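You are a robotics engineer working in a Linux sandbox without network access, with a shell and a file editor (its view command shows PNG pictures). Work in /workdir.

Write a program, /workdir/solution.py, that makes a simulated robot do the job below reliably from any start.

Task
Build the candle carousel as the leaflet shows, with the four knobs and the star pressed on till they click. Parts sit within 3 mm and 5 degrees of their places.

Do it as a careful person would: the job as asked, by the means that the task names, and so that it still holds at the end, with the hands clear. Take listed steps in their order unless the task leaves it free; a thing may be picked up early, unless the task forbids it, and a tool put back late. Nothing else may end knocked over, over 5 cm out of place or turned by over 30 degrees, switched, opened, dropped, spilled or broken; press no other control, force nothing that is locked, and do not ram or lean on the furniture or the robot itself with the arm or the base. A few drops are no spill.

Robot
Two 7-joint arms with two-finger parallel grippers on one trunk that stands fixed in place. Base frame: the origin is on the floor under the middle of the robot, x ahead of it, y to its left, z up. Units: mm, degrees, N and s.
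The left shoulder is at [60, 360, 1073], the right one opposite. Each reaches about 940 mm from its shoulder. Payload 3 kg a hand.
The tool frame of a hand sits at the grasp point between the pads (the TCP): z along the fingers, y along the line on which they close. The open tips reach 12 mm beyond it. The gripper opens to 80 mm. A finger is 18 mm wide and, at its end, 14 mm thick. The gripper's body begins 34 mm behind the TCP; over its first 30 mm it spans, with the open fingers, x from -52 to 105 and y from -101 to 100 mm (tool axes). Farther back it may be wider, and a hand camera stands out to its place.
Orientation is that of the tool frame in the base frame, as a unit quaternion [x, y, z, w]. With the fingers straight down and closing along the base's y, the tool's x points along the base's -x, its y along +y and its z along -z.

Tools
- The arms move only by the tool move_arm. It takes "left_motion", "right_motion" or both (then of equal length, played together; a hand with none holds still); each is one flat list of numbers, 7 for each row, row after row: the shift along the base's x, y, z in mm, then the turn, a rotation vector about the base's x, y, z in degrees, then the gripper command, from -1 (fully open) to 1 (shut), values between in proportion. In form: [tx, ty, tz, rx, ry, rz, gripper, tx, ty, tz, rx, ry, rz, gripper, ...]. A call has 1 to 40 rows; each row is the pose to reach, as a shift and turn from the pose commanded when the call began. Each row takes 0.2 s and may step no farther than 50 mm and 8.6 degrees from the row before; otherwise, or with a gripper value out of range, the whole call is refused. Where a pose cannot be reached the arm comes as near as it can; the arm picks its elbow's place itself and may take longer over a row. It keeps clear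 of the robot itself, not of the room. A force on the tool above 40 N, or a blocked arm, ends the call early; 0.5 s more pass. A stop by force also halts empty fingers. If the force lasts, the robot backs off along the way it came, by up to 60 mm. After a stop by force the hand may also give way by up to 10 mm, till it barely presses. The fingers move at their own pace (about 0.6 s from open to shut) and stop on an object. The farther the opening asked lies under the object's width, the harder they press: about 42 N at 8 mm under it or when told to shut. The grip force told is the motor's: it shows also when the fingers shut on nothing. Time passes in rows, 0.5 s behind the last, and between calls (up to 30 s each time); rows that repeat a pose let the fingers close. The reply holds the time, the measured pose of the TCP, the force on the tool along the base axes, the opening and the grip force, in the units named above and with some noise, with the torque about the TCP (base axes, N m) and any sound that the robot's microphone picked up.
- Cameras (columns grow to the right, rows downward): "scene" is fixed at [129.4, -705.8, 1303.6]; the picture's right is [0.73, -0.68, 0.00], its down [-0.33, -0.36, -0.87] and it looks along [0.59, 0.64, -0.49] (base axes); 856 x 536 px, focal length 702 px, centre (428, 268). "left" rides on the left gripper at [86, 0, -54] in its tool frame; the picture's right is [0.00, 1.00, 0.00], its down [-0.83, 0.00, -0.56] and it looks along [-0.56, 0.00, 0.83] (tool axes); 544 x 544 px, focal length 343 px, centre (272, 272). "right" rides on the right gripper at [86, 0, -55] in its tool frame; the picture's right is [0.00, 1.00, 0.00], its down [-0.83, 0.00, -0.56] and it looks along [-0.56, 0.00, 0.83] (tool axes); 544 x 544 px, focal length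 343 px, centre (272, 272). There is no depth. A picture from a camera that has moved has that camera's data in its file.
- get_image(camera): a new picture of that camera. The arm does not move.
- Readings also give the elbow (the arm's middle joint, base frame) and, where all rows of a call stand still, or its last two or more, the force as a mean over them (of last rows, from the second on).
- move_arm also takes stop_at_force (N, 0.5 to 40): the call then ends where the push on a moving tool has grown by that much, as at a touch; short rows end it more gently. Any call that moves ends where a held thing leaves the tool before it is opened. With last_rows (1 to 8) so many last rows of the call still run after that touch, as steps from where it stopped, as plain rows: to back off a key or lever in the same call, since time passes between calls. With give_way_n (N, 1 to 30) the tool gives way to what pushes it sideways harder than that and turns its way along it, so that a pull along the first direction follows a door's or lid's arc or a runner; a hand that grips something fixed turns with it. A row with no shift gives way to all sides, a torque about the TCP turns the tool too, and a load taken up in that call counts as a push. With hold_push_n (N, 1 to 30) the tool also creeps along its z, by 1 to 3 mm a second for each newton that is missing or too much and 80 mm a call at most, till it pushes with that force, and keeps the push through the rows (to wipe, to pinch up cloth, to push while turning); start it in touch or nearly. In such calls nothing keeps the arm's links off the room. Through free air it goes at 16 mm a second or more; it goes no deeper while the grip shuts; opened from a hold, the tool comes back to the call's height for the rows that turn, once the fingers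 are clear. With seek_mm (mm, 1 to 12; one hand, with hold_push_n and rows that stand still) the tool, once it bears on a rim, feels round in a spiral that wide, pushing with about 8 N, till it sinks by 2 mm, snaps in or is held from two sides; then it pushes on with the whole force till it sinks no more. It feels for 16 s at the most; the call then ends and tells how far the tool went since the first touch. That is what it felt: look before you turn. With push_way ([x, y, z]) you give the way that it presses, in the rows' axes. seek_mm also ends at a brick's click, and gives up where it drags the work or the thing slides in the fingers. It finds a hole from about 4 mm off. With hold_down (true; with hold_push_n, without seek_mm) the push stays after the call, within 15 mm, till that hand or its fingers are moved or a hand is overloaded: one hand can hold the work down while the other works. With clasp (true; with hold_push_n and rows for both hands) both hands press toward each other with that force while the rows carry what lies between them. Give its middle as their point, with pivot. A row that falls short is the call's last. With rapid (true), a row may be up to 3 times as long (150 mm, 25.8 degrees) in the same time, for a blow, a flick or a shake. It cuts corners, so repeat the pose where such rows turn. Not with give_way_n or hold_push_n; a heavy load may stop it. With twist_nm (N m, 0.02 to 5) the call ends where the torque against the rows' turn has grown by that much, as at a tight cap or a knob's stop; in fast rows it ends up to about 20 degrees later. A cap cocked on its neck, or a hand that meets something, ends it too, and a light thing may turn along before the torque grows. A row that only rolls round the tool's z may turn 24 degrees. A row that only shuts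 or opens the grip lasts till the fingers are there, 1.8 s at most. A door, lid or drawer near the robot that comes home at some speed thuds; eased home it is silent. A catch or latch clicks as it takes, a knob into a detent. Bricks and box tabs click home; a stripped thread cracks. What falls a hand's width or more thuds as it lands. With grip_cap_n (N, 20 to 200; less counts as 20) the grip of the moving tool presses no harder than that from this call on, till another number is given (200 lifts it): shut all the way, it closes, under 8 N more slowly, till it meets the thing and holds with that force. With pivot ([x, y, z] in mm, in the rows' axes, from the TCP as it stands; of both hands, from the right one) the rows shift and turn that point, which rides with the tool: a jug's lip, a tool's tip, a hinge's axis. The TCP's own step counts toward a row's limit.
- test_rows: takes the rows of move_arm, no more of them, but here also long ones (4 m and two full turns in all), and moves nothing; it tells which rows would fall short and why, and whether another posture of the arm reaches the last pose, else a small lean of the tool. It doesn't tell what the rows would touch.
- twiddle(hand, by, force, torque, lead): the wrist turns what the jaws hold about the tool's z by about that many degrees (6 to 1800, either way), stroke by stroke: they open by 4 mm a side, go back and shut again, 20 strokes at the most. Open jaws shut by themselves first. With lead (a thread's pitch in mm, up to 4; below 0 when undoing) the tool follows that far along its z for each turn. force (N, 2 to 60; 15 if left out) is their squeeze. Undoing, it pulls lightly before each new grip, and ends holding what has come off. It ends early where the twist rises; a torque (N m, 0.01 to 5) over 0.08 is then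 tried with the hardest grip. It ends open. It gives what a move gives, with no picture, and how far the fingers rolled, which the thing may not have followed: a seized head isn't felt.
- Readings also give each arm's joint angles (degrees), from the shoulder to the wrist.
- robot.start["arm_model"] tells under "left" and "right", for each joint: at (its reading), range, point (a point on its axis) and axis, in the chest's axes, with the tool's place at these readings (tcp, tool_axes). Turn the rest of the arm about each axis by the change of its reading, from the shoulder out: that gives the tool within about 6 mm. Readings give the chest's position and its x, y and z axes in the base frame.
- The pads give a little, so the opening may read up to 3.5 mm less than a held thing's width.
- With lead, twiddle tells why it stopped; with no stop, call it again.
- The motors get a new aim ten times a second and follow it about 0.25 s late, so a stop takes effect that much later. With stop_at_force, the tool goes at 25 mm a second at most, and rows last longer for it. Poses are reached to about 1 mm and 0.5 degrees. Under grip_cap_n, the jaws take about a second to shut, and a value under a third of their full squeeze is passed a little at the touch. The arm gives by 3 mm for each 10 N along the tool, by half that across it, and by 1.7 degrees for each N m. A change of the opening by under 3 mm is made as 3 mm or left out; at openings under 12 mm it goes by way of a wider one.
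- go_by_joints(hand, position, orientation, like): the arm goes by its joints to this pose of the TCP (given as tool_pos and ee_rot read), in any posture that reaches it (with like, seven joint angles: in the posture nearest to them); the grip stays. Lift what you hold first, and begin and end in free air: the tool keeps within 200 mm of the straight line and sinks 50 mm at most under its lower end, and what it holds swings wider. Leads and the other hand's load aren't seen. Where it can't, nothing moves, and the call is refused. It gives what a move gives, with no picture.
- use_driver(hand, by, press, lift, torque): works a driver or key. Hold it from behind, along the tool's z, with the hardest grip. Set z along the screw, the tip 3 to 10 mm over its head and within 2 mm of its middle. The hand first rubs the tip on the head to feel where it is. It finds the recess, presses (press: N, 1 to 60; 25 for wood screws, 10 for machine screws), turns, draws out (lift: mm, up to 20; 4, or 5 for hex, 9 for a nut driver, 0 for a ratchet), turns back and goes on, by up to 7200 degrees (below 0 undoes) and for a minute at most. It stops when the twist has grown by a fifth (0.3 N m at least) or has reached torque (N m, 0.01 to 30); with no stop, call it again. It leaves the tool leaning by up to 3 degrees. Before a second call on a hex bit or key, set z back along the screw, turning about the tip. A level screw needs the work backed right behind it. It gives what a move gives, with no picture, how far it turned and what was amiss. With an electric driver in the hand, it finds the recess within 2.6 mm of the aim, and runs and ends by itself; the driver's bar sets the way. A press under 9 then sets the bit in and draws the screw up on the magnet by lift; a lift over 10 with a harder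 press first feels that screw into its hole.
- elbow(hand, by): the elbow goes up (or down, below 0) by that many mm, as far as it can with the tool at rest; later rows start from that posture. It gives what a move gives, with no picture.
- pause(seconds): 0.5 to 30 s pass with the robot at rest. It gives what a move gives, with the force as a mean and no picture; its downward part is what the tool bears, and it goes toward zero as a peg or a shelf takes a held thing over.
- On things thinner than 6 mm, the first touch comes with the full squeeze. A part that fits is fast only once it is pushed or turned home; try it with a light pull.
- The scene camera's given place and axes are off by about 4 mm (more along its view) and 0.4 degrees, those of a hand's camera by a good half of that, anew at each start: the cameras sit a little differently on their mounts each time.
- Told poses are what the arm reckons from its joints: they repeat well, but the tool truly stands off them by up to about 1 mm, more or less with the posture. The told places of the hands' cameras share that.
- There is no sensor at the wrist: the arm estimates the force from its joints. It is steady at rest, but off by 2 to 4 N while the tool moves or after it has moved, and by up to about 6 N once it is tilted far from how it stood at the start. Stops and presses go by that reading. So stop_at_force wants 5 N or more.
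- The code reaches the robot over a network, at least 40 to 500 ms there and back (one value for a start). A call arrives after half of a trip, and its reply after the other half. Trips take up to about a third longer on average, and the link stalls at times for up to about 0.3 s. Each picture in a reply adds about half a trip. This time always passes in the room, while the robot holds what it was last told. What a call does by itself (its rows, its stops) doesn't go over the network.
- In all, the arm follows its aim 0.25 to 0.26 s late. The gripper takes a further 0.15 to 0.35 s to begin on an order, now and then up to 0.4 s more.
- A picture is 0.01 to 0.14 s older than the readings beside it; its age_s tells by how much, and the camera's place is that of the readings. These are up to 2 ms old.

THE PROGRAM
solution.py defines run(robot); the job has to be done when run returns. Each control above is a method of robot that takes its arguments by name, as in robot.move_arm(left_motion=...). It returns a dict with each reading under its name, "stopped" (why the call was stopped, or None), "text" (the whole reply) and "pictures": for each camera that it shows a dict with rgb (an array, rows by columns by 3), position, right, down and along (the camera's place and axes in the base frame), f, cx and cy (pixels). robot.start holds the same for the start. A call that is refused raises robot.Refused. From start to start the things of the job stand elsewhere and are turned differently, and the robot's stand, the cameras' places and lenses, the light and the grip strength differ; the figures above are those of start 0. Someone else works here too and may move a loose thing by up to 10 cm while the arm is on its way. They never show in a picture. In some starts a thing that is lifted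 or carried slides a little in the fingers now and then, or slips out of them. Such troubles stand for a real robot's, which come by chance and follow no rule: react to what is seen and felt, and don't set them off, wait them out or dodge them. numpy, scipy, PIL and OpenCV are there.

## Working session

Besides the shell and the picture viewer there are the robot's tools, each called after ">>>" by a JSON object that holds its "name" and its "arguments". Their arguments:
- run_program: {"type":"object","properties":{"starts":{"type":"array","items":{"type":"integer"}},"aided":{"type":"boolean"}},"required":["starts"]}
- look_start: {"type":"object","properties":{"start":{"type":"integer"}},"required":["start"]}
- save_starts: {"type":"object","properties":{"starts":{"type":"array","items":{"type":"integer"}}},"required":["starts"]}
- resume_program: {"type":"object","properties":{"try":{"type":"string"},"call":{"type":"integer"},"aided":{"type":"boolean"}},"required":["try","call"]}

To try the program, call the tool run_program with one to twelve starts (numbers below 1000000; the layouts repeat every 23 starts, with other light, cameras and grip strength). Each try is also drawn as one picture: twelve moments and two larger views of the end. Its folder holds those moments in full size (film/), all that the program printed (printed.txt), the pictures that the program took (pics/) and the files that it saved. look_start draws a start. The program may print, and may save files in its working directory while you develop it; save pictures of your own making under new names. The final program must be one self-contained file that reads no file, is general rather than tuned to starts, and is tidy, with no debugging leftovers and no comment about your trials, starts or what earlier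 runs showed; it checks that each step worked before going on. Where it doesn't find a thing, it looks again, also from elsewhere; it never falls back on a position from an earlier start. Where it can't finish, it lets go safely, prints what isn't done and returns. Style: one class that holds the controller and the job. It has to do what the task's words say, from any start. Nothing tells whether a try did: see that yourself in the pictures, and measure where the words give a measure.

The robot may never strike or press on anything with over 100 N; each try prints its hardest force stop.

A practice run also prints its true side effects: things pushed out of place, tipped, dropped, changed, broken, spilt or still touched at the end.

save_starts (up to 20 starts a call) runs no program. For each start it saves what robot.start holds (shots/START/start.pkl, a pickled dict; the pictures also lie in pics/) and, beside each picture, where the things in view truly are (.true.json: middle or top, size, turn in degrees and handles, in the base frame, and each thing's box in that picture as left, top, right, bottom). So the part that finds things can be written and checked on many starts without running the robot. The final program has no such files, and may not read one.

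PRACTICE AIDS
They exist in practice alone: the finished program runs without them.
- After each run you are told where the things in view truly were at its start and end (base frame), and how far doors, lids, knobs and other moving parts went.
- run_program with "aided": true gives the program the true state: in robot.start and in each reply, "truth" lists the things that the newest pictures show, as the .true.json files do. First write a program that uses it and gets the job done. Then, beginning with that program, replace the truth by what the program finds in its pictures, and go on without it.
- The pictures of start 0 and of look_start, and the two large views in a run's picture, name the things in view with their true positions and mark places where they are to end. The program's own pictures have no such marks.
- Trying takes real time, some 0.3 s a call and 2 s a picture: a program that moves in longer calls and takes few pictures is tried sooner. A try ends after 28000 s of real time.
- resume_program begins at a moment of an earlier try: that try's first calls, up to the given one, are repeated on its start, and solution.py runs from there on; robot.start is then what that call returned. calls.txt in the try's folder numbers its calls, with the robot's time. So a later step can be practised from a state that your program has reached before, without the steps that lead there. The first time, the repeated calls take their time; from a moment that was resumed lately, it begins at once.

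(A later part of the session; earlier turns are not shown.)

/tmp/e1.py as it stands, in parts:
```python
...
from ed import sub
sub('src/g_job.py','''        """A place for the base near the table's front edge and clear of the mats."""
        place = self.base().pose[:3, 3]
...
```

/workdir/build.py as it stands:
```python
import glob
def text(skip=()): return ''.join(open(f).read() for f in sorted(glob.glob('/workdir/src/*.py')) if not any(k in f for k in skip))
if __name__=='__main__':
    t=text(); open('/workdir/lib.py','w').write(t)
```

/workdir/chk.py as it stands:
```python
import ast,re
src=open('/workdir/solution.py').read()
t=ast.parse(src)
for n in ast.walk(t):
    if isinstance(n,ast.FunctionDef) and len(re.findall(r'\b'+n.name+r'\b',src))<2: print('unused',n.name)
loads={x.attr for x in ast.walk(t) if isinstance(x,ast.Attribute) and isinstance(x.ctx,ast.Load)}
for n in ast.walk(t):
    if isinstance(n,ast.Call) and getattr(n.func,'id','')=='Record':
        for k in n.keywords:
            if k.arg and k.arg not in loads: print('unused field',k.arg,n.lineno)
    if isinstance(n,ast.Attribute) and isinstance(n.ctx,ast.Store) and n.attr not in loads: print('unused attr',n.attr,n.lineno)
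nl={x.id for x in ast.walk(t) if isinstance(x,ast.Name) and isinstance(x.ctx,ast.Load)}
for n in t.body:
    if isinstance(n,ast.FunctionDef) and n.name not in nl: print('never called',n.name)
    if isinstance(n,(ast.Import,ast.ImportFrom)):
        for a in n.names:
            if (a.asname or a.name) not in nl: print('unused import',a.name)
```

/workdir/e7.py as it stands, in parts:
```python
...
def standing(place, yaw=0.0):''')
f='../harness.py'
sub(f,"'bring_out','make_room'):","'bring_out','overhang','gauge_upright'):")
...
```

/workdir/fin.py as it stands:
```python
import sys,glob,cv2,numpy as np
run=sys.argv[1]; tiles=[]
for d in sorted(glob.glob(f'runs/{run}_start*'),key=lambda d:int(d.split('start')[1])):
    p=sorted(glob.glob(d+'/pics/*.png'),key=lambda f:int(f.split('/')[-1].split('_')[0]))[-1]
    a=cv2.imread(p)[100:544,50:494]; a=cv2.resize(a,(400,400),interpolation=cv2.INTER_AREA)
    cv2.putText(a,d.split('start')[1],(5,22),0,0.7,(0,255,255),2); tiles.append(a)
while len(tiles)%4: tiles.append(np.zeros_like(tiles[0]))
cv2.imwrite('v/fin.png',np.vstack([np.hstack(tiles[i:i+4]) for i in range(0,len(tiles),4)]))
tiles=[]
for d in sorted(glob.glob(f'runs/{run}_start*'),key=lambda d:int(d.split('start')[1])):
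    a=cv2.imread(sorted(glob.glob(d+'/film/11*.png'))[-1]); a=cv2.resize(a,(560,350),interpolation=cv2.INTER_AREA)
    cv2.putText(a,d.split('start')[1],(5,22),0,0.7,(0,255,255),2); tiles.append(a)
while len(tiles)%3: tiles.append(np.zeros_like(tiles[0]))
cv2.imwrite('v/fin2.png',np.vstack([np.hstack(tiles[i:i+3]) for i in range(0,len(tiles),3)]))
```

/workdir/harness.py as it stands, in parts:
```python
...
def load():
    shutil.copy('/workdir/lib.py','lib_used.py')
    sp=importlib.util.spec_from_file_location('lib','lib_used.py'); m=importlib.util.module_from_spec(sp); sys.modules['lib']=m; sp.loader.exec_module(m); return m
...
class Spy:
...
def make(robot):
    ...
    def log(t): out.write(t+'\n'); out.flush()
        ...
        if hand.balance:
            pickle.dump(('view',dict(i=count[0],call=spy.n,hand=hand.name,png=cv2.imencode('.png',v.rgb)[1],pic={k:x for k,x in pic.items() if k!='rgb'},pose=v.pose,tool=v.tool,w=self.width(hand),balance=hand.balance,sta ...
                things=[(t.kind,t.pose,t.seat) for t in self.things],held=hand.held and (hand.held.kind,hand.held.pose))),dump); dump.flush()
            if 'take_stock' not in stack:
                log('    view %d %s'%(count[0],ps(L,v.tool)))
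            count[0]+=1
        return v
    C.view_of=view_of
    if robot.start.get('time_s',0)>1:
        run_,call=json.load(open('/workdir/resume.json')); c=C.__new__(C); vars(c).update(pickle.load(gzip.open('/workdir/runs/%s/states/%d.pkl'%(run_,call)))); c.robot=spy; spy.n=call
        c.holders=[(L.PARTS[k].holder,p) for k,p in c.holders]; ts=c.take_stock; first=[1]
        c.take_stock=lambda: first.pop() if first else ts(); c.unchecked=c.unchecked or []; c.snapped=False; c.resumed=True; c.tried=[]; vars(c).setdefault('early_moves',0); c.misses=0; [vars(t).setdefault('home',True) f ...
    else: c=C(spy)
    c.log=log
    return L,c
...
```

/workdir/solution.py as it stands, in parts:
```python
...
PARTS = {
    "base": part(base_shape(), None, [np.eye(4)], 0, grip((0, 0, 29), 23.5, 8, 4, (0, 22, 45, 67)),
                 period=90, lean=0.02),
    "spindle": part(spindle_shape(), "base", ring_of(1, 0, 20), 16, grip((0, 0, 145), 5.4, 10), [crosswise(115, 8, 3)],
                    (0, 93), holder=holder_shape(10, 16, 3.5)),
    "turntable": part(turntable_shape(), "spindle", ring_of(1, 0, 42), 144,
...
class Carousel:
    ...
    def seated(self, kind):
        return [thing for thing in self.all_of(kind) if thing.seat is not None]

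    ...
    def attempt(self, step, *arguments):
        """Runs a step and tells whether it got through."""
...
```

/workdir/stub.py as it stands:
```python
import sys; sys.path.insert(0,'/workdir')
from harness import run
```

```bash
cd /workdir && sed -i "s#sub('src/#sub('#" /tmp/e1.py && python /tmp/e1.py && python build.py && diff final_063.py lib.py | head -70; timeout 500 python /tmp/cover.py "[(0,0,0),(0,0,2),(0,0,4)]"
```

```text
372,373c372,374
<     "knob": part(knob_shape(), "brace", ring_of(4, PILLAR_RING, 137, 45), 11, grip((0, 0, 6), 19, 4.3),
<                  [crosswise(11, 19, (8.3, 4.5)), lengthwise(21, 7)], (0, 28, 90, 152, 180), topples=16, clicks=True),
---
>     "knob": part(knob_shape(), "brace", ring_of(4, PILLAR_RING, 137, 45), 11,
>                  grip((0, 0, 6), 19, 4.3, asides=(0, -6, 6)), [crosswise(11, 19, (8.3, 4.5)), lengthwise(21, 7)],
>                  (0, 28, 90, 152, 180), topples=16, clicks=True),
1881,1883c1882,1884
<         """A place for the base near the table's front edge and clear of the mats."""
<         place = self.base().pose[:3, 3]
<         rows, columns = np.nonzero(depth_in(self.ground.table & (self.ground.floor == TABLE)) > 107)
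---
>         """A place for the base near the table's front edge and well clear of the mats."""
>         place, between_mats = self.base().pose[:3, 3], self.ground.floor == TABLE
>         rows, columns = np.nonzero(depth_in(self.ground.table & between_mats) > 107)
1885c1886,1887
<         cost = abs(options[:, 0] - 640) + abs(options[:, 1] - place[1]) * 2
---
>         crowding = np.maximum(130 - depth_in(between_mats)[cells(options)], 0)
>         cost = abs(options[:, 0] - 640) + 2 * abs(options[:, 1] - place[1]) + 3 * crowding
1888,1889c1890,1891
<     def clear_lane(self, goal):
<         """Sets aside the parts that lie on the base or in its way."""
---
>     def in_lane(self, thing, goal):
>         """Whether a part lies on the base or in its way to a goal."""
1891,1894c1893,1899
<         for thing in [thing for thing in self.things if PARTS[thing.kind].topples]:
<             points = apply(thing.pose, PARTS[thing.kind].shape.skin)
<             gaps = np.linalg.norm(points[:, None, :2] - lane, axis=2).min(0)
<             if gaps[0] < 95 or gaps.min() < min(107, gaps[0] - 1):
---
>         gaps = np.linalg.norm(apply(thing.pose, PARTS[thing.kind].shape.skin)[:, None, :2] - lane, axis=2).min(0)
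>         return gaps[0] < 95 or gaps.min() < min(107, gaps[0] - 1)
> 
>     def clear_lane(self, goal):
>         """Sets aside the parts that are in the way of the base. One that could only be pushed is looked at again."""
>         for thing in [thing for thing in self.things if PARTS[thing.kind].topples and self.in_lane(thing, goal)]:
>             for _ in range(3):
1896c1901,1903
<                 self.move_on(thing, self.foreseen(thing.kind, pose(goal, self.base().pose[:3, :3])))
---
>                 later = self.foreseen(thing.kind, pose(goal, self.base().pose[:3, :3]))
>                 if not (self.in_lane(thing, goal) and self.move_on(thing, later) and among(thing, self.things)):
>                     break
        0      30     60     90     120    150    180    210    240    270    300    330    
0 0 0   NONE   s8     s-2    s-0    g6     s2        .   s2     s4     g6     s5     NONE    103s
0 0 2   NONE   g6     g5     g5     g5     g5        .   g5     g7     g7     g8     NONE    38s
0 0 4   NONE   g5     g4     g4     g4     g4        .   g4     g8        .   g8     NONE    37s
```

```bash
cd /workdir && cmp solution.py final_063.py && echo "solution = final_063"; grep -n "def in_lane" -A 16 lib.py; ls runs | tail -3; ls runs | grep -E "^060"; cat resume.json; cat summ.sh
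```

```text
solution = final_063
1890:    def in_lane(self, thing, goal):
1891-        """Whether a part lies on the base or in its way to a goal."""
1892-        lane = np.linspace(self.base().pose[:2, 3], goal[:2], 12)
1893-        gaps = np.linalg.norm(apply(thing.pose, PARTS[thing.kind].shape.skin)[:, None, :2] - lane, axis=2).min(0)
1894-        return gaps[0] < 95 or gaps.min() < min(107, gaps[0] - 1)
1895-
1896-    def clear_lane(self, goal):
1897-        """Sets aside the parts that are in the way of the base. One that could only be pushed is looked at again."""
1898-        for thing in [thing for thing in self.things if PARTS[thing.kind].topples and self.in_lane(thing, goal)]:
1899-            for _ in range(3):
1900-                self.inspect(thing)
1901-                later = self.foreseen(thing.kind, pose(goal, self.base().pose[:3, :3]))
1902-                if not (self.in_lane(thing, goal) and self.move_on(thing, later) and among(thing, self.things)):
1903-                    break
1904-
1905-    def draw_base_near(self):
1906-        """Slides the base toward the table's front edge, so that both arms reach all round it."""
065_start179
065_start180
065_start181
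060_start130
060_start132
060_start142
060_start144
060_start149
060_start152
060_start157
["055_start134",450]
#!/bin/bash
for d in runs/$1_*; do echo "$d snaps $(grep -c "'heard': '[^']*\(snap\|click\)" $d/log.txt) press $(grep -c '> press_on_top' $d/log.txt) seek $(grep -c seek_mm $d/log.txt) shove $(grep -c '> shove' $d/log.txt) setdown $(grep -c '> set_down' $d/log.txt) slips $(grep -c 'left the tool' $d/log.txt) heard: $(grep -o "'heard': '[^']*'" $d/log.txt | cut -c11-50 | sort | uniq -c | tr -s ' \n' ' ')"; done
```

```bash
cd /workdir && for d in runs/060_*; do echo "== $d"; grep -E "^STATE|> advance knob|> pick knob" $d/log.txt | grep -B1 -A1 "advance knob" | grep -E "STATE|pick" | cut -c1-170; done
```

```text
== runs/060_start130
STATE call 354
 > pick knob(615.2 -173.3 748.0 | t0.0 az-135 yaw-0.0) move[0.1 arm0 seat1 open35 pick(615.2 -173.3 763.3 | t170.0 az-90 yaw90.0) put(690.1 158.7 892.3 | t170.0 az-60 yaw
STATE call 373
 > pick knob(664.9 -204.1 748.0 | t0.0 az-65 yaw119.7) move[0.0 arm1 seat0 open35 pick(664.9 -204.1 761.7 | t180.0 az110 yaw179.7) put(690.6 58.9 890.7 | t180.0 az90 yaw-
STATE call 392
 > pick knob(719.6 -22.6 740.0 | t0.0 az-70 yaw0.0) move[1.2 arm1 seat2 open35 pick(719.6 -22.6 756.2 | t162.0 az90 yaw-90.0) put(589.6 158.1 893.2 | t162.0 az90 yaw-89.7
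STATE call 410
 > pick knob(575.6 -99.6 740.0 | t0.0 az39 yaw0.0) move[0.0 arm1 seat3 open35 pick(575.6 -99.6 753.7 | t180.0 az-130 yaw-180.0) put(590.9 57.5 890.7 | t180.0 az30 yaw-149
== runs/060_start132
STATE call 366
 > pick knob(648.6 -407.3 748.2 | t1.5 az35 yaw120.2) move[0.0 arm1 seat1 open35 pick(648.9 -407.1 761.9 | t178.5 az-145 yaw-134.8) put(689.5 54.4 890.7 | t180.0 az31 yaw
STATE call 384
 > pick knob(650.3 -359.4 748.0 | t0.0 az151 yaw119.8) move[0.0 arm1 seat0 open35 pick(650.3 -359.4 761.7 | t180.0 az-27 yaw164.8) put(691.8 -46.3 890.7 | t180.0 az1 yaw-
STATE call 402
 > pick knob(620.1 -282.9 748.0 | t0.0 az-2 yaw160.2) move[0.0 arm1 seat2 open35 pick(620.1 -282.9 761.7 | t180.0 az175 yaw-169.8) put(589.1 51.8 890.7 | t180.0 az92 yaw-
STATE call 420
 > pick knob(796.0 -89.5 749.6 | t90.0 az-167 yaw-76.9) move[12.1 arm1 seatNone open35 pick(785.3 -91.9 757.1 | t179.4 az-77 yaw-166.9) put(612.5 -202.2 765.0 | t180.0 az
STATE call 434
 > pick knob(622.5 -208.1 757.5 | t90.0 az151 yaw-118.9) move[5.5 arm0 seat3 open35 pick(612.9 -202.8 762.9 | t170.0 az-29 yaw151.1) put(590.1 -53.3 888.0 | t100.0 az61 y
== runs/060_start142
STATE call 337
 > pick knob(681.0 -152.1 748.0 | t0.0 az-143 yaw-0.0) move[0.5 arm0 seat1 open35 pick(681.0 -152.1 764.2 | t162.0 az-15 yaw165.0) put(742.2 103.4 893.2 | t162.0 az-68 ya
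STATE call 356
 > pick knob(785.2 -94.0 748.0 | t0.0 az-5 yaw120.0) move[0.2 arm1 seat0 open35 pick(785.2 -94.0 763.3 | t170.0 az-15 yaw165.0) put(728.0 2.5 892.3 | t170.0 az37 yaw-143.
STATE call 375
 > pick knob(693.2 -292.1 748.0 | t0.0 az55 yaw-0.0) move[0.0 arm1 seat2 open35 pick(693.2 -292.1 761.7 | t180.0 az-115 yaw180.0) put(641.9 117.2 890.7 | t180.0 az82 yaw-
STATE call 393
 > pick knob(644.6 -371.2 749.5 | t90.0 az-92 yaw-1.7) move[5.7 arm1 seat3 open35 pick(644.6 -382.2 760.6 | t146.0 az91 yaw-92.8) put(618.6 18.3 888.0 | t124.0 az-8 yaw-7
== runs/060_start144
STATE call 327
 > pick knob(645.3 -267.8 748.0 | t0.0 az175 yaw160.2) move[-0.0 arm1 seat1 open35 pick(645.3 -267.8 761.7 | t180.0 az-5 yaw-169.8) put(690.2 65.3 890.7 | t180.0 az31 yaw
STATE call 346
 > pick knob(622.2 -213.0 748.0 | t0.0 az69 yaw39.6) move[0.0 arm1 seat0 open35 pick(622.2 -213.0 761.7 | t180.0 az-69 yaw-140.4) put(691.7 -35.4 890.7 | t180.0 az91 yaw-
STATE call 364
 > pick knob(754.3 -149.1 748.0 | t0.0 az-93 yaw160.2) move[0.0 arm1 seat2 open35 pick(754.3 -149.1 761.7 | t180.0 az77 yaw175.2) put(589.3 63.9 890.7 | t180.0 az91 yaw-8
STATE call 382
 > pick knob(584.6 -365.4 749.5 | t90.0 az178 yaw-92.1) move[5.0 arm1 seat3 open35 pick(573.6 -365.1 756.7 | t150.0 az-1 yaw177.5) put(591.8 -44.0 888.0 | t120.0 az91 yaw
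== runs/060_start149
STATE call 408
 > pick knob(635.1 -336.1 748.0 | t0.0 az68 yaw-0.0) move[-0.0 arm1 seat1 open35 pick(635.1 -336.1 761.7 | t180.0 az-108 yaw-165.0) put(671.4 39.0 890.7 | t180.0 az49 yaw
STATE call 431
 > pick knob(618.2 -384.6 748.0 | t0.3 az156 yaw160.3) move[0.0 arm1 seat0 open35 pick(618.1 -384.6 761.7 | t179.7 az-24 yaw-169.7) put(703.0 -56.6 890.7 | t180.0 az19 ya
STATE call 451
 > pick knob(580.7 -212.2 740.0 | t0.0 az70 yaw0.0) move[0.0 arm1 seat2 open35 pick(580.7 -212.2 753.7 | t180.0 az-108 yaw-165.0) put(576.0 7.0 890.7 | t180.0 az19 yaw-16
STATE call 475
 > pick knob(562.7 -142.6 749.5 | t83.7 az-57 yaw32.7) move[13.1 arm1 seatNone open37 pick(569.8 -150.4 757.6 | t179.3 az15 yaw-148.9) put(562.0 -173.3 760.2 | t163.7 az2
STATE call 490
 > pick knob(552.9 -162.0 749.5 | t90.0 az-87 yaw2.7) move[3.8 arm1 seat3 open35 pick(553.4 -172.9 754.9 | t170.0 az93 yaw-87.3) put(610.8 -93.1 888.0 | t100.0 az109 yaw1
== runs/060_start152
STATE call 328
 > pick knob(644.7 -318.0 748.0 | t0.0 az109 yaw119.7) move[0.1 arm1 seat0 open35 pick(644.7 -318.0 761.7 | t180.0 az-68 yaw179.7) put(735.8 2.8 890.7 | t180.0 az30 yaw-1
STATE call 351
 > pick knob(683.4 -418.9 748.0 | t0.0 az39 yaw120.2) move[0.0 arm1 seat3 open35 pick(683.4 -418.9 761.7 | t180.0 az-139 yaw165.2) put(735.3 -97.7 890.7 | t180.0 az0 yaw-
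STATE call 375
 > pick knob(628.0 -462.7 745.2 | t33.4 az-170 yaw-110.2) move[0.4 arm1 seat1 open35 pick(619.1 -464.3 758.9 | t166.5 az17 yaw-174.7) put(634.5 2.3 893.4 | t160.0 az-119 
STATE call 393
 > pick knob(680.1 -523.3 749.5 | t90.0 az95 yaw-174.8) move[5.4 arm1 seat2 open35 pick(678.9 -512.4 758.6 | t169.9 az-77 yaw94.9) put(636.0 -106.9 888.0 | t100.0 az90 ya
== runs/060_start157
STATE call 377
 > pick knob(577.4 -21.7 740.4 | t2.3 az-98 yaw-0.0) move[0.5 arm0 seat1 open35 pick(577.3 -22.4 756.8 | t158.1 az116 yaw120.5) put(685.9 188.0 893.4 | t160.0 az154 yaw15
STATE call 402
 > pick knob(645.5 -282.6 748.0 | t0.0 az-122 yaw0.0) move[0.1 arm1 seat0 open35 pick(645.5 -282.6 763.3 | t170.0 az15 yaw-165.0) put(694.9 88.5 892.3 | t170.0 az64 yaw-1
STATE call 421
 > pick knob(577.4 -238.6 744.4 | t27.9 az-180 yaw-49.6) move[0.4 arm1 seat2 open35 pick(569.7 -238.7 758.9 | t172.1 az3 yaw179.0) put(586.6 181.2 893.4 | t160.0 az-41 ya
STATE call 440
 > pick knob(666.7 -22.1 749.5 | t90.0 az90 yaw179.8) move[7.5 arm1 seatNone open35 pick(666.7 -11.1 754.9 | t170.0 az88 yaw-90.1) put(616.0 -119.4 762.9 | t170.0 az90 ya
STATE call 472
 > pick knob(769.2 15.7 749.5 | t90.0 az164 yaw-106.3) move[10.2 arm1 seat3 open35 pick(758.6 18.7 758.6 | t170.0 az-13 yaw-16.4) put(595.1 71.8 887.9 | t100.0 az94 yaw-8
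STATE call 529
 > pick knob(770.2 16.0 749.5 | t90.0 az164 yaw-106.2) move[12.6 arm1 seat3 open35 pick(759.6 19.0 754.9 | t170.0 az-14 yaw-16.3) put(594.7 75.7 888.0 | t100.0 az94 yaw-8
STATE call 588
 > pick knob(771.0 16.4 749.5 | t90.0 az162 yaw-107.7) move[14.1 arm1 seatNone open37 pick(759.9 16.0 755.7 | t164.2 az72 yaw-107.7) put(620.5 -52.5 764.7 | t165.0 az-90 
STATE call 604
 > pick knob(631.0 -66.7 757.6 | t90.0 az178 yaw-92.0) move[4.5 arm0 seat3 open35 pick(620.0 -66.3 764.7 | t150.0 az-3 yaw178.1) put(588.6 76.6 887.9 | t120.1 az34 yaw34.
```

```bash
cd /workdir && cat > exp.py <<'EOF'
def experiment(c):
    for aside in (6, -6, 6, -6):
        PARTS['knob'].upright.asides = (aside,)
        c.log('EXP aside %d' % aside)
        c.attempt(c.advance, 'knob') or c.attempt(c.free_hands)
    print([(t.kind, t.home) for t in c.seated('knob')])
EOF
echo '["060_start130",354]' > resume.json; cp stub.py solution.py
```

```text
(no output)
```

>>> {"name": "resume_program", "arguments": {"try": "060_start130", "call": 354}}

```text
start 130: the program ran to its end; ended at 1038 s after 74 calls; force stops 0; side effects: none; picture: runs/068_start130/film.png
truly, at the start (base frame, mm): carousel base middle [735.0, 110.0, 758.0], turned -90.0 degrees; steel spindle middle [830.0, 286.0, 833.0], turned -89.0 degrees; white turntable middle [582.0, 506.0, 762.0], turned -58.0 degrees; fir tree middle [603.0, 298.0, 775.0], turned -82.0 degrees; fir tree middle [686.0, 216.0, 756.0], turned -174.0 degrees; fir tree middle [697.0, 355.0, 775.0], turned -4.0 degrees; turned pillar middle [851.0, -62.0, 814.0], turned -87.0 degrees; turned pillar middle [853.0, -117.0, 814.0], turned -87.0 degrees; turned pillar middle [791.0, -65.0, 814.0], turned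 -87.0 degrees; turned pillar middle [793.0, -120.0, 814.0], turned -87.0 degrees; red cross brace middle [814.0, -236.0, 764.0], turned -42.0 degrees; little red candle middle [696.0, -79.0, 778.0], turned -87.0 degrees; little red candle middle [700.0, -145.0, 778.0], turned -87.0 degrees; little red candle middle [703.0, -211.0, 778.0], turned -87.0 degrees; little red candle middle [706.0, -277.0, 778.0], turned -87.0 degrees; fan wheel middle [828.0, 523.0, 759.0], turned -144.0 degrees
truly, at the end (base frame, mm): carousel base middle [641.0, 109.0, 758.0], turned -90.0 degrees; steel spindle middle [641.0, 109.0, 843.0], turned -102.0 degrees; white turntable middle [641.0, 108.0, 795.0], turned -23.0 degrees; fir tree middle [674.0, 112.0, 815.0], turned 123.0 degrees; fir tree middle [622.0, 135.0, 815.0], turned -128.0 degrees; fir tree middle [628.0, 78.0, 815.0], turned 78.0 degrees; turned pillar middle [591.0, 59.0, 824.0], turned -66.0 degrees; turned pillar middle [591.0, 157.0, 824.0], turned -87.0 degrees; turned pillar middle [691.0, 59.0, 824.0], turned -26.0 degrees; turned pillar middle [690.0, 158.0, 824.0], turned -117.0 degrees; red cross brace middle [640.0, 108.0, 877.0], turned -45.0 degrees; little red candle middle [722.0, 109.0, 791.0], turned -87.0 degrees; little red candle middle [640.0, 190.0, 791.0], turned -86.0 degrees; little red candle middle [560.0, 108.0, 791.0], turned -56.0 degrees; little red candle middle [641.0, 27.0, 791.0], turned -27.0 degrees; fan wheel middle [828.0, 523.0, 759.0], turned -144.0 degrees
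[('knob', True), ('knob', True), ('knob', True), ('knob', True)]
```

```bash
cd /workdir && grep -E "EXP|> pick|fit measure_held|heard|Hitch|!!|< stands_at|seek|press_on" runs/068_start130/log.txt | cut -c1-220; ls runs | tail -4
```

```text
EXP aside 6
 > pick knob(615.4 -173.1 748.0 | t0.0 az-148 yaw0.0) move[1.9 arm0 seat1 open35 pick(617.0 -178.9 763.3 | t170.0 az-75 yaw105.0) put(693.2 153.5 892.3 | t170.0 az-60 yaw120.3)]  [17]
     fit measure_held 0.65/240 (689.4 160.7 916.1 | t7.7 az-60 yaw-59.5) d[ 1.8 -2.9 -3.6]
  #370 912s l n26 d(0.0 0.0 -30.0){'stop_at_force': 16.9} -> [694.3, 154.5, 890.9] F[-2.8, 0.0, 0.2] w18.1 j[14, 30, 3, 107, 9, 36, -50] stopped in row 13 (left hand): the force on the tool changed by as much as was aske
   < stands_at 0.6100223710869841
EXP aside -6
 > pick knob(664.7 -204.1 748.0 | t0.0 az-146 yaw-0.0) move[1.8 arm1 seat0 open35 pick(658.9 -205.7 761.7 | t180.0 az32 yaw-165.0) put(688.8 53.1 890.7 | t180.0 az75 yaw-104.7)]  [121]
     fit measure_held 0.64/166 (690.9 60.3 916.4 | t7.6 az-104 yaw75.5) d[-0.3 -1.3  3.9]
  #389 957s r n26 d(0.0 0.0 -30.0){'stop_at_force': 19.0} -> [690.1, 54.5, 889.7] F[1.4, -0.3, 2.0] w18.1 j[18, 51, 22, 71, -19, 61, -33] stopped in row 15 (right hand): the force on the tool changed by as much as was as
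   < stands_at 0.8350241548258737
EXP aside 6
 > pick knob(719.4 -22.6 740.0 | t0.0 az-110 yaw-0.0) move[1.9 arm1 seat2 open35 pick(719.4 -16.6 755.3 | t170.0 az90 yaw-90.0) put(589.9 163.9 892.3 | t170.0 az90 yaw-89.8)]  [211]
     fit measure_held 0.70/230 (589.8 157.1 915.9 | t2.0 az106 yaw89.9) d[ 0.1  1.9 -1.6]
  #407 997s r n26 d(0.0 0.0 -30.0){'stop_at_force': 20} -> [590.2, 163.7, 890.5] F[1.9, -0.3, -1.2] w17.8 j[20, 48, 31, 84, -19, 48, -38] stopped in row 14 (right hand): the force on the tool changed by as much as was as
   < stands_at 0.17758767537236508
EXP aside -6
 > pick knob(575.6 -99.6 740.0 | t0.0 az-157 yaw0.0) move[1.8 arm1 seat3 open35 pick(569.8 -101.2 753.7 | t180.0 az23 yaw-165.0) put(586.3 53.8 890.7 | t180.0 az30 yaw-149.6)]  [303]
     fit measure_held 0.69/168 (591.7 57.3 916.4 | t7.7 az-149 yaw30.4) d[-2.1 -1.2 -1.1]
  #425 1034s r n26 d(0.0 0.0 -30.0){'stop_at_force': 20} -> [586.7, 56.6, 889.3] F[0.2, -1.9, 0.8] w17.8 j[24, 34, 16, 99, -13, 48, 16] stopped in row 13 (right hand): the force on the tool changed by as much as was aske
   < stands_at 1.6086886235730162
065_start179
065_start180
065_start181
068_start130
```

```bash
cd /workdir && rm -f exp.py && python build.py && cp lib.py solution.py && python chk.py && cp solution.py final_069.py
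```

```text
unused run
unused __init__
never called run
```

>>> {"name": "run_program", "arguments": {"starts": [179,182,183,184,185,186]}}

```text
start 179: the program ran to its end; ended at 1341 s after 492 calls; force stops 0; side effects: none; picture: runs/069_start179/film.png
truly, at the start (base frame, mm): carousel base middle [735.0, 60.0, 758.0], turned -90.0 degrees; steel spindle middle [834.0, 247.0, 833.0], turned -93.0 degrees; white turntable middle [671.0, 457.0, 769.0], turned -169.0 degrees; fir tree middle [785.0, 291.0, 775.0], turned -118.0 degrees; fir tree middle [685.0, 193.0, 767.0], turned 70.0 degrees; fir tree middle [576.0, 278.0, 767.0], turned -168.0 degrees; turned pillar middle [835.0, -110.0, 814.0], turned -90.0 degrees; turned pillar middle [835.0, -165.0, 814.0], turned -90.0 degrees; turned pillar middle [775.0, -110.0, 814.0], turned -90.0 degrees; turned pillar middle [775.0, -165.0, 814.0], turned -90.0 degrees; red cross brace middle [790.0, -282.0, 764.0], turned -45.0 degrees; little red candle middle [680.0, -120.0, 778.0], turned -90.0 degrees; little red candle middle [680.0, -186.0, 778.0], turned -90.0 degrees; little red candle middle [680.0, -252.0, 778.0], turned -90.0 degrees; little red candle middle [680.0, -318.0, 778.0], turned -90.0 degrees; fan wheel middle [855.0, 428.0, 759.0], turned -75.0 degrees
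truly, at the end (base frame, mm): carousel base middle [640.0, 59.0, 758.0], turned -89.0 degrees; steel spindle middle [640.0, 59.0, 843.0], turned -123.0 degrees; white turntable middle [641.0, 59.0, 795.0], turned 122.0 degrees; fir tree middle [612.0, 74.0, 815.0], turned -150.0 degrees; fir tree middle [669.0, 76.0, 815.0], turned -15.0 degrees; fir tree middle [642.0, 27.0, 815.0], turned -165.0 degrees; turned pillar middle [591.0, 9.0, 824.0], turned -73.0 degrees; turned pillar middle [590.0, 108.0, 824.0], turned -89.0 degrees; turned pillar middle [689.0, 109.0, 824.0], turned -58.0 degrees; turned pillar middle [690.0, 10.0, 824.0], turned -14.0 degrees; red cross brace middle [640.0, 59.0, 877.0], turned -44.0 degrees; little red candle middle [721.0, 59.0, 791.0], turned -74.0 degrees; little red candle middle [559.0, 59.0, 791.0], turned -71.0 degrees; little red candle middle [639.0, 140.0, 791.0], turned -59.0 degrees; little red candle middle [641.0, -22.0, 791.0], turned -45.0 degrees; fan wheel middle [640.0, 59.0, 905.0], turned -161.0 degrees
The carousel is built.

start 182: the program ran to its end; ended at 1171 s after 477 calls; force stops 0; side effects: none; picture: runs/069_start182/film.png
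truly, at the start (base frame, mm): carousel base middle [766.0, 9.0, 758.0], turned -78.0 degrees; steel spindle middle [829.0, 189.0, 833.0], turned -88.0 degrees; white turntable middle [614.0, 389.0, 769.0], turned -53.0 degrees; fir tree middle [626.0, 283.0, 775.0], turned -88.0 degrees; fir tree middle [688.0, 201.0, 775.0], turned 48.0 degrees; fir tree middle [777.0, 171.0, 775.0], turned 55.0 degrees; turned pillar middle [835.0, -160.0, 814.0], turned -90.0 degrees; turned pillar middle [835.0, -215.0, 814.0], turned -90.0 degrees; turned pillar middle [775.0, -160.0, 814.0], turned -90.0 degrees; turned pillar middle [775.0, -215.0, 814.0], turned -90.0 degrees; red cross brace middle [835.0, -374.0, 759.0], turned -16.0 degrees; little red candle middle [680.0, -170.0, 778.0], turned -90.0 degrees; little red candle middle [680.0, -236.0, 778.0], turned -90.0 degrees; little red candle middle [680.0, -302.0, 778.0], turned -90.0 degrees; little red candle middle [680.0, -368.0, 778.0], turned -90.0 degrees; fan wheel middle [822.0, 389.0, 759.0], turned 44.0 degrees
truly, at the end (base frame, mm): carousel base middle [641.0, 9.0, 758.0], turned -76.0 degrees; white turntable middle [642.0, 9.0, 795.0], turned -107.0 degrees; fir tree middle [649.0, -23.0, 815.0], turned -32.0 degrees; fir tree middle [665.0, 31.0, 815.0], turned -71.0 degrees; fir tree middle [610.0, 19.0, 815.0], turned 84.0 degrees; turned pillar middle [605.0, -51.0, 824.0], turned -60.0 degrees; turned pillar middle [581.0, 45.0, 824.0], turned -105.0 degrees; turned pillar middle [701.0, -27.0, 824.0], turned -90.0 degrees; turned pillar middle [678.0, 68.0, 824.0], turned -90.0 degrees; red cross brace middle [641.0, 9.0, 877.0], turned -31.0 degrees; little red candle middle [562.0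, -11.0, 791.0], turned -59.0 degrees; little red candle middle [661.0, -70.0, 791.0], turned -44.0 degrees; little red candle middle [622.0, 88.0, 791.0], turned -35.0 degrees; little red candle middle [720.0, 29.0, 791.0], turned -46.0 degrees; fan wheel middle [641.0, 9.0, 905.0], turned -40.0 degrees; pillar knob middle [605.0, -52.0, 889.0], turned 160.0 degrees
The carousel is built.

start 183: the program ran to its end; ended at 1368 s after 551 calls; force stops 1, the hardest at 40 N; side effects: none; picture: runs/069_start183/film.png
truly, at the start (base frame, mm): carousel base middle [732.0, 118.0, 758.0], turned -88.0 degrees; steel spindle middle [814.0, 275.0, 833.0], turned -90.0 degrees; white turntable middle [583.0, 427.0, 765.0], turned -127.0 degrees; fir tree middle [820.0, 374.0, 775.0], turned -62.0 degrees; fir tree middle [657.0, 539.0, 767.0], turned 164.0 degrees; fir tree middle [902.0, 260.0, 753.0], turned -69.0 degrees; turned pillar middle [861.0, -62.0, 814.0], turned -93.0 degrees; turned pillar middle [858.0, -117.0, 814.0], turned -93.0 degrees; turned pillar middle [801.0, -59.0, 814.0], turned -93.0 degrees; turned pillar middle [798.0, -114.0, 814.0], turned -93.0 degrees; red cross brace middle [806.0, -231.0, 764.0], turned -48.0 degrees; little red candle middle [706.0, -63.0, 778.0], turned -93.0 degrees; little red candle middle [702.0, -129.0, 778.0], turned -93.0 degrees; little red candle middle [698.0, -195.0, 778.0], turned -93.0 degrees; little red candle middle [694.0, -261.0, 778.0], turned -93.0 degrees; fan wheel middle [788.0, 524.0, 758.0], turned -92.0 degrees
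truly, at the end (base frame, mm): carousel base middle [640.0, 111.0, 758.0], turned -89.0 degrees; steel spindle middle [640.0, 111.0, 843.0], turned -146.0 degrees; white turntable middle [640.0, 112.0, 795.0], turned -92.0 degrees; fir tree middle [607.0, 114.0, 815.0], turned -67.0 degrees; fir tree middle [657.0, 139.0, 815.0], turned 56.0 degrees; fir tree middle [655.0, 83.0, 815.0], turned 21.0 degrees; turned pillar middle [592.0, 60.0, 824.0], turned -66.0 degrees; turned pillar middle [589.0, 159.0, 824.0], turned -106.0 degrees; turned pillar middle [691.0, 63.0, 824.0], turned -32.0 degrees; turned pillar middle [688.0, 161.0, 824.0], turned -123.0 degrees; red cross brace middle [640.0, 111.0, 877.0], turned -44.0 degrees; little red candle middle [721.0, 113.0, 791.0], turned 179.0 degrees; little red candle middle [638.0, 192.0, 791.0], turned -122.0 degrees; little red candle middle [642.0, 30.0, 791.0], turned -61.0 degrees; little red candle middle [559.0, 109.0, 791.0], turned -51.0 degrees; fan wheel middle [640.0, 111.0, 905.0], turned -164.0 degrees
Hitch: the turntable slipped out of the hand
The carousel is built.

start 184: the program ran to its end; ended at 1319 s after 492 calls; force stops 0; side effects: none; picture: runs/069_start184/film.png
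truly, at the start (base frame, mm): carousel base middle [785.0, -40.0, 758.0], turned -90.0 degrees; steel spindle middle [875.0, 135.0, 833.0], turned -90.0 degrees; white turntable middle [640.0, 377.0, 762.0], turned 41.0 degrees; fir tree middle [657.0, 263.0, 775.0], turned -5.0 degrees; fir tree middle [690.0, 153.0, 775.0], turned -177.0 degrees; fir tree middle [821.0, 91.0, 767.0], turned 12.0 degrees; turned pillar middle [892.0, -193.0, 814.0], turned -90.0 degrees; turned pillar middle [892.0, -248.0, 814.0], turned -90.0 degrees; turned pillar middle [832.0, -193.0, 814.0], turned -90.0 degrees; turned pillar middle [832.0, -248.0, 814.0], turned -90.0 degrees; red cross brace middle [866.0, -381.0, 764.0], turned 2.0 degrees; little red candle middle [737.0, -204.0, 778.0], turned -90.0 degrees; little red candle middle [738.0, -270.0, 778.0], turned -90.0 degrees; little red candle middle [738.0, -336.0, 778.0], turned -90.0 degrees; little red candle middle [738.0, -402.0, 778.0], turned -90.0 degrees; fan wheel middle [878.0, 310.0, 759.0], turned -127.0 degrees
truly, at the end (base frame, mm): carousel base middle [686.0, -36.0, 758.0], turned -91.0 degrees; steel spindle middle [686.0, -36.0, 843.0], turned -108.0 degrees; white turntable middle [687.0, -36.0, 795.0], turned 109.0 degrees; fir tree middle [717.0, -25.0, 815.0], turned -75.0 degrees; fir tree middle [680.0, -69.0, 815.0], turned -171.0 degrees; fir tree middle [662.0, -14.0, 815.0], turned 29.0 degrees; turned pillar middle [636.0, -85.0, 824.0], turned -74.0 degrees; turned pillar middle [637.0, 14.0, 824.0], turned -89.0 degrees; turned pillar middle [735.0, -87.0, 824.0], turned -32.0 degrees; turned pillar middle [736.0, 12.0, 824.0], turned -45.0 degrees; red cross brace middle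 [686.0, -37.0, 877.0], turned 44.0 degrees; little red candle middle [685.0, -117.0, 791.0], turned -44.0 degrees; little red candle middle [605.0, -35.0, 791.0], turned -60.0 degrees; little red candle middle [687.0, 45.0, 791.0], turned -46.0 degrees; little red candle middle [767.0, -37.0, 791.0], turned -166.0 degrees; fan wheel middle [686.0, -36.0, 905.0], turned 162.0 degrees
Hitch: the turntable cannot be got at
The carousel is built.

start 185: the program ran to its end; ended at 1293 s after 506 calls; force stops 0; side effects: none; picture: runs/069_start185/film.png
truly, at the start (base frame, mm): carousel base middle [711.0, -75.0, 758.0], turned -90.0 degrees; steel spindle middle [833.0, 91.0, 833.0], turned -88.0 degrees; white turntable middle [601.0, 253.0, 767.0], turned 100.0 degrees; fir tree middle [667.0, 166.0, 775.0], turned 41.0 degrees; fir tree middle [535.0, 65.0, 752.0], turned 90.0 degrees; fir tree middle [792.0, 106.0, 775.0], turned 36.0 degrees; turned pillar middle [835.0, -260.0, 814.0], turned -90.0 degrees; turned pillar middle [835.0, -315.0, 814.0], turned -90.0 degrees; turned pillar middle [775.0, -260.0, 814.0], turned -90.0 degrees; turned pillar middle [775.0, -315.0, 814.0], turned -90.0 degrees; red cross brace middle [827.0, -458.0, 762.0], turned 132.0 degrees; little red candle middle [680.0, -270.0, 778.0], turned -90.0 degrees; little red candle middle [680.0, -336.0, 778.0], turned -90.0 degrees; little red candle middle [680.0, -402.0, 778.0], turned -90.0 degrees; little red candle middle [680.0, -468.0, 778.0], turned -90.0 degrees; fan wheel middle [839.0, 297.0, 759.0], turned 50.0 degrees
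truly, at the end (base frame, mm): carousel base middle [642.0, -82.0, 758.0], turned -101.0 degrees; steel spindle middle [642.0, -81.0, 843.0], turned -132.0 degrees; white turntable middle [642.0, -82.0, 795.0], turned 94.0 degrees; fir tree middle [628.0, -111.0, 815.0], turned 27.0 degrees; fir tree middle [624.0, -54.0, 815.0], turned -117.0 degrees; fir tree middle [675.0, -79.0, 815.0], turned -36.0 degrees; turned pillar middle [584.0, -121.0, 824.0], turned -76.0 degrees; turned pillar middle [603.0, -23.0, 824.0], turned -87.0 degrees; turned pillar middle [700.0, -43.0, 824.0], turned -13.0 degrees; turned pillar middle [681.0, -140.0, 824.0], turned -11.0 degrees; red cross brace middle [642.0, -82.0, 877.0], turned 123.0 degrees; little red candle middle [722.0, -98.0, 791.0], turned -71.0 degrees; little red candle middle [658.0, -2.0, 791.0], turned -56.0 degrees; little red candle middle [563.0, -66.0, 791.0], turned -56.0 degrees; little red candle middle [626.0, -161.0, 791.0], turned -42.0 degrees; fan wheel middle [642.0, -82.0, 905.0], turned -29.0 degrees
Hitch: the base is not where it was
The carousel is built.

start 186: the program ran to its end; ended at 1299 s after 486 calls; force stops 0; side effects: none; picture: runs/069_start186/film.png
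truly, at the start (base frame, mm): carousel base middle [713.0, 48.0, 758.0], turned -95.0 degrees; steel spindle middle [825.0, 235.0, 833.0], turned -90.0 degrees; white turntable middle [583.0, 438.0, 763.0], turned -49.0 degrees; fir tree middle [679.0, 218.0, 775.0], turned 125.0 degrees; fir tree middle [617.0, 201.0, 775.0], turned 109.0 degrees; fir tree middle [660.0, 331.0, 775.0], turned 149.0 degrees; turned pillar middle [855.0, -110.0, 814.0], turned -90.0 degrees; turned pillar middle [855.0, -165.0, 814.0], turned -90.0 degrees; turned pillar middle [795.0, -110.0, 814.0], turned -90.0 degrees; turned pillar middle [795.0, -165.0, 814.0], turned -90.0 degrees; red cross brace middle [905.0, -305.0, 754.0], turned -138.0 degrees; little red candle middle [700.0, -120.0, 778.0], turned -90.0 degrees; little red candle middle [700.0, -186.0, 778.0], turned -90.0 degrees; little red candle middle [700.0, -252.0, 778.0], turned -90.0 degrees; little red candle middle [700.0, -318.0, 778.0], turned -90.0 degrees; fan wheel middle [818.0, 429.0, 759.0], turned -125.0 degrees
truly, at the end (base frame, mm): carousel base middle [640.0, 48.0, 758.0], turned -95.0 degrees; steel spindle middle [640.0, 48.0, 843.0], turned -153.0 degrees; white turntable middle [640.0, 48.0, 795.0], turned -21.0 degrees; fir tree middle [673.0, 53.0, 815.0], turned 9.0 degrees; fir tree middle [628.0, 17.0, 815.0], turned 134.0 degrees; fir tree middle [620.0, 74.0, 815.0], turned 91.0 degrees; turned pillar middle [587.0, 2.0, 824.0], turned -77.0 degrees; turned pillar middle [595.0, 101.0, 824.0], turned -108.0 degrees; turned pillar middle [694.0, 92.0, 824.0], turned -62.0 degrees; turned pillar middle [685.0, -6.0, 824.0], turned -17.0 degrees; red cross brace middle [641.0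, 47.0, 877.0], turned -140.0 degrees; little red candle middle [721.0, 41.0, 791.0], turned -139.0 degrees; little red candle middle [647.0, 129.0, 791.0], turned -63.0 degrees; little red candle middle [559.0, 55.0, 791.0], turned -50.0 degrees; little red candle middle [633.0, -33.0, 791.0], turned -35.0 degrees; fan wheel middle [640.0, 48.0, 905.0], turned 150.0 degrees
The carousel is built.
```

```bash
cd /workdir && python fin.py 069; sed -n 1,75p runs/065_start179/calls.txt | cut -c1-110; grep -n -i "stop" runs/069_start183/calls.txt | head -5; cat real.py
```

```text
1 3.5 s move_arm
2 7.3 s move_arm
3 7.6 s get_image
4 10.8 s move_arm
5 11.1 s get_image
6 14.4 s move_arm
7 14.7 s get_image
8 17.7 s move_arm
9 18.1 s get_image
10 21.4 s move_arm
11 21.7 s get_image
12 25.0 s move_arm
13 25.3 s get_image
14 30.8 s move_arm
15 33.7 s move_arm
16 34.0 s get_image
17 37.2 s move_arm
18 37.5 s get_image
19 40.9 s move_arm
20 41.2 s get_image
21 44.4 s move_arm
22 44.7 s get_image
23 48.0 s move_arm
24 48.3 s get_image
25 51.5 s move_arm
26 51.8 s get_image
27 87.2 s move_arm
28 92.6 s move_arm
29 92.9 s get_image
30 97.1 s move_arm
31 97.4 s get_image
32 100.9 s move_arm
33 101.2 s get_image
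34 104.8 s move_arm
35 106.6 s move_arm
36 107.8 s move_arm
37 114.0 s move_arm
38 115.5 s move_arm
39 117.1 s move_arm
40 118.7 s move_arm
41 124.0 s move_arm
42 129.9 s move_arm
43 130.2 s get_image
44 134.4 s move_arm
45 134.7 s get_image
46 140.8 s move_arm
47 144.2 s move_arm
48 144.5 s get_image
49 147.5 s move_arm
50 147.8 s get_image
51 151.2 s move_arm
52 151.5 s get_image
53 154.7 s move_arm
54 155.0 s get_image
55 158.3 s move_arm
56 158.6 s get_image
57 161.6 s move_arm
58 161.9 s get_image
59 167.1 s move_arm
60 170.0 s move_arm
61 170.3 s get_image
62 173.4 s move_arm
63 173.7 s get_image
64 177.1 s move_arm
65 177.4 s get_image
66 180.6 s move_arm
67 180.8 s get_image
68 184.2 s move_arm
69 184.5 s get_image
70 187.5 s move_arm
71 187.8 s get_image
72 198.0 s move_arm
73 203.8 s move_arm
74 204.1 s get_image
75 208.3 s move_arm
"""views of a run made with the real file"""
from ana import *
import json,pickle
def pictures(run):
    fs=sorted(glob.glob(f'/workdir/runs/{run}/pics/*.png'),key=lambda f:int(f.split('/')[-1].split('_')[0]))
    first=[f for f in fs if '/000_' in f]; fs=[f for f in fs if '/000_' not in f]
    return first,fs
def pic(f):
    j=json.load(open(f[:-3]+'json')); j={k:(np.array(v) if isinstance(v,list) else v) for k,v in j.items()}; j['rgb']=cv2.imread(f)[...,::-1].copy(); j['hand']='left' if 'left' in f else 'right'; return j
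class Real:
    def __init__(s,run,start):
        first,s.fs=pictures(run); st=pickle.load(open(f'/workdir/shots/{start}/start.pkl','rb'))
        s.c=c=Carousel(Record(start=st)); s.hands={h.name:h for h in c.hands}
        for h,idx in (('left',range(0,6)),('right',range(6,12))):
            ps_=[pic(s.fs[i]) for i in idx]; hand=s.hands[h]; hand.mount=camera_mount(ps_); hand.balance=colour_balance([c.view_of(hand,p) for p in ps_])
    def view(s,i,w=80):
        p=pic(s.fs[i] if isinstance(i,int) else i); s.c.reading=dict(s.c.reading,**{p['hand']+'_grip_width':w}); return s.c.view_of(s.hands[p['hand']],p)
```

View /workdir/v/fin2.png

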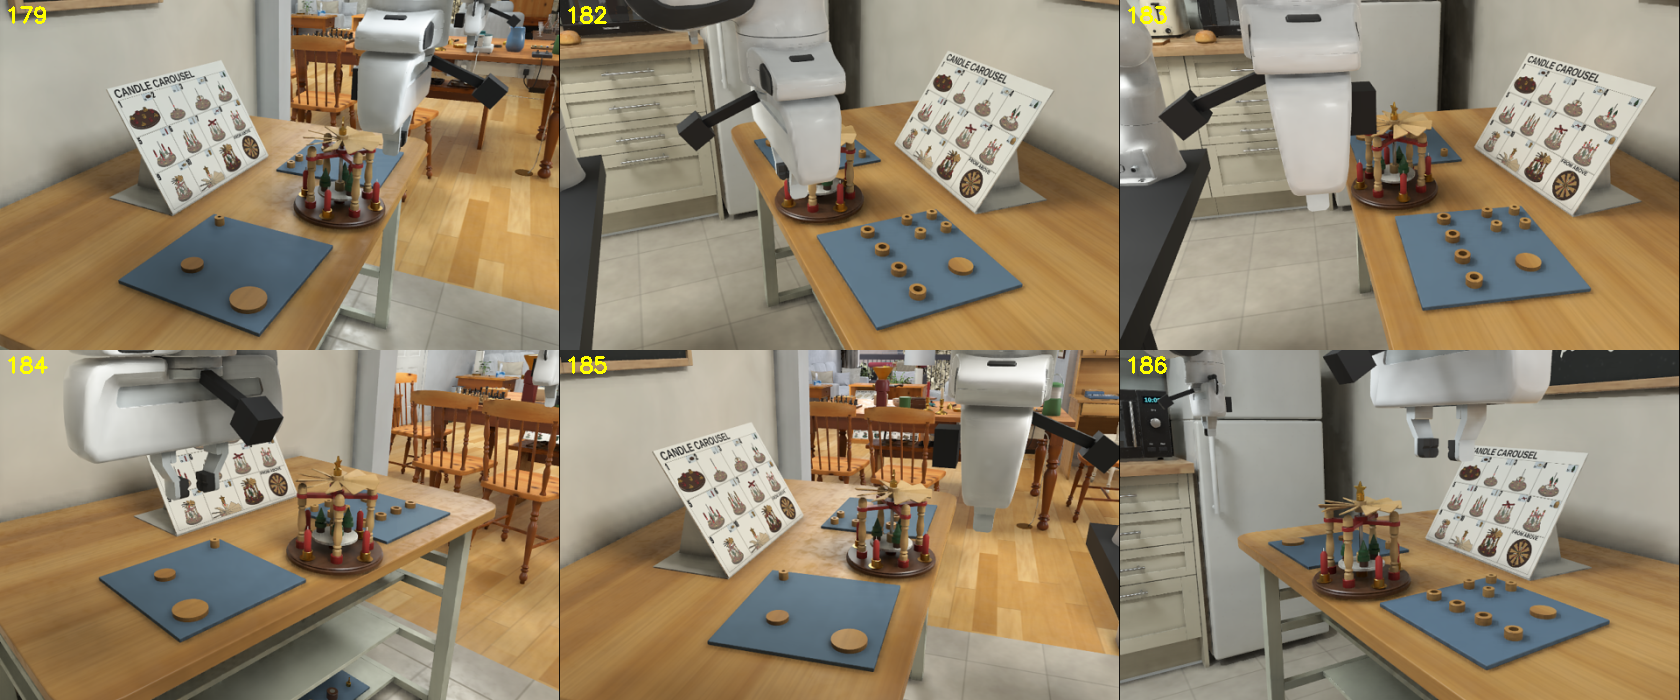

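```bash
cd /workdir && python - <<'EOF'
t=open('harness.py').read()
a="    if robot.start.get('time_s',0)>1:\n"
b="""    if robot.start.get('time_s',0)>1 and json.load(open('/workdir/resume.json'))[0]=='fresh':
        spy.start=pickle.load(open('/workdir/shots/%d/start.pkl'%json.load(open('/workdir/resume.json'))[1],'rb')); c=C(spy); c.reading=robot.move_arm(left_motion=[0,0,0,0,0,0,-1])
    elif robot.start.get('time_s',0)>1:
"""
assert t.count(a)==1; open('harness.py','w').write(t.replace(a,b))
EOF
echo '["fresh",179]' > resume.json; cp stub.py solution.py
```

```text
(no output)
```

>>> {"name": "resume_program", "arguments": {"try": "065_start179", "call": 45}}

```text
start 179: the program ran to its end; ended at 1535 s after 518 calls; force stops 0; side effects: none; picture: runs/070_start179/film.png
truly, at the start (base frame, mm): carousel base middle [735.0, 60.0, 758.0], turned -90.0 degrees; steel spindle middle [834.0, 247.0, 833.0], turned -93.0 degrees; white turntable middle [671.0, 457.0, 769.0], turned -169.0 degrees; fir tree middle [785.0, 291.0, 775.0], turned -118.0 degrees; fir tree middle [685.0, 193.0, 767.0], turned 70.0 degrees; fir tree middle [576.0, 278.0, 767.0], turned -168.0 degrees; turned pillar middle [835.0, -110.0, 814.0], turned -90.0 degrees; turned pillar middle [835.0, -165.0, 814.0], turned -90.0 degrees; turned pillar middle [775.0, -110.0, 814.0], turned -90.0 degrees; turned pillar middle [775.0, -165.0, 814.0], turned -90.0 degrees; red cross brace middle [790.0, -282.0, 764.0], turned -45.0 degrees; little red candle middle [680.0, -120.0, 778.0], turned -90.0 degrees; little red candle middle [680.0, -186.0, 778.0], turned -90.0 degrees; little red candle middle [680.0, -252.0, 778.0], turned -90.0 degrees;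 little red candle middle [680.0, -318.0, 778.0], turned -90.0 degrees; fan wheel middle [855.0, 428.0, 759.0], turned -75.0 degrees
truly, at the end (base frame, mm): carousel base middle [641.0, 48.0, 758.0], turned -90.0 degrees; steel spindle middle [641.0, 48.0, 843.0], turned -139.0 degrees; white turntable middle [642.0, 48.0, 795.0], turned 123.0 degrees; fir tree middle [669.0, 66.0, 815.0], turned 138.0 degrees; fir tree middle [613.0, 63.0, 815.0], turned 73.0 degrees; fir tree middle [643.0, 15.0, 815.0], turned -121.0 degrees; turned pillar middle [592.0, -2.0, 824.0], turned -78.0 degrees; turned pillar middle [592.0, 98.0, 824.0], turned -11.0 degrees; turned pillar middle [690.0, 98.0, 824.0], turned -42.0 degrees; turned pillar middle [691.0, -2.0, 824.0], turned -12.0 degrees; red cross brace middle [641.0, 48.0, 877.0], turned -45.0 degrees; little red candle middle [723.0, 48.0, 791.0], turned -107.0 degrees; little red candle middle [560.0, 48.0, 791.0], turned -74.0 degrees; little red candle middle [641.0, 129.0, 791.0], turned -45.0 degrees; little red candle middle [642.0, -33.0, 791.0], turned -44.0 degrees; fan wheel middle [641.0, 48.0, 905.0], turned -162.0 degrees
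The carousel is built.
```

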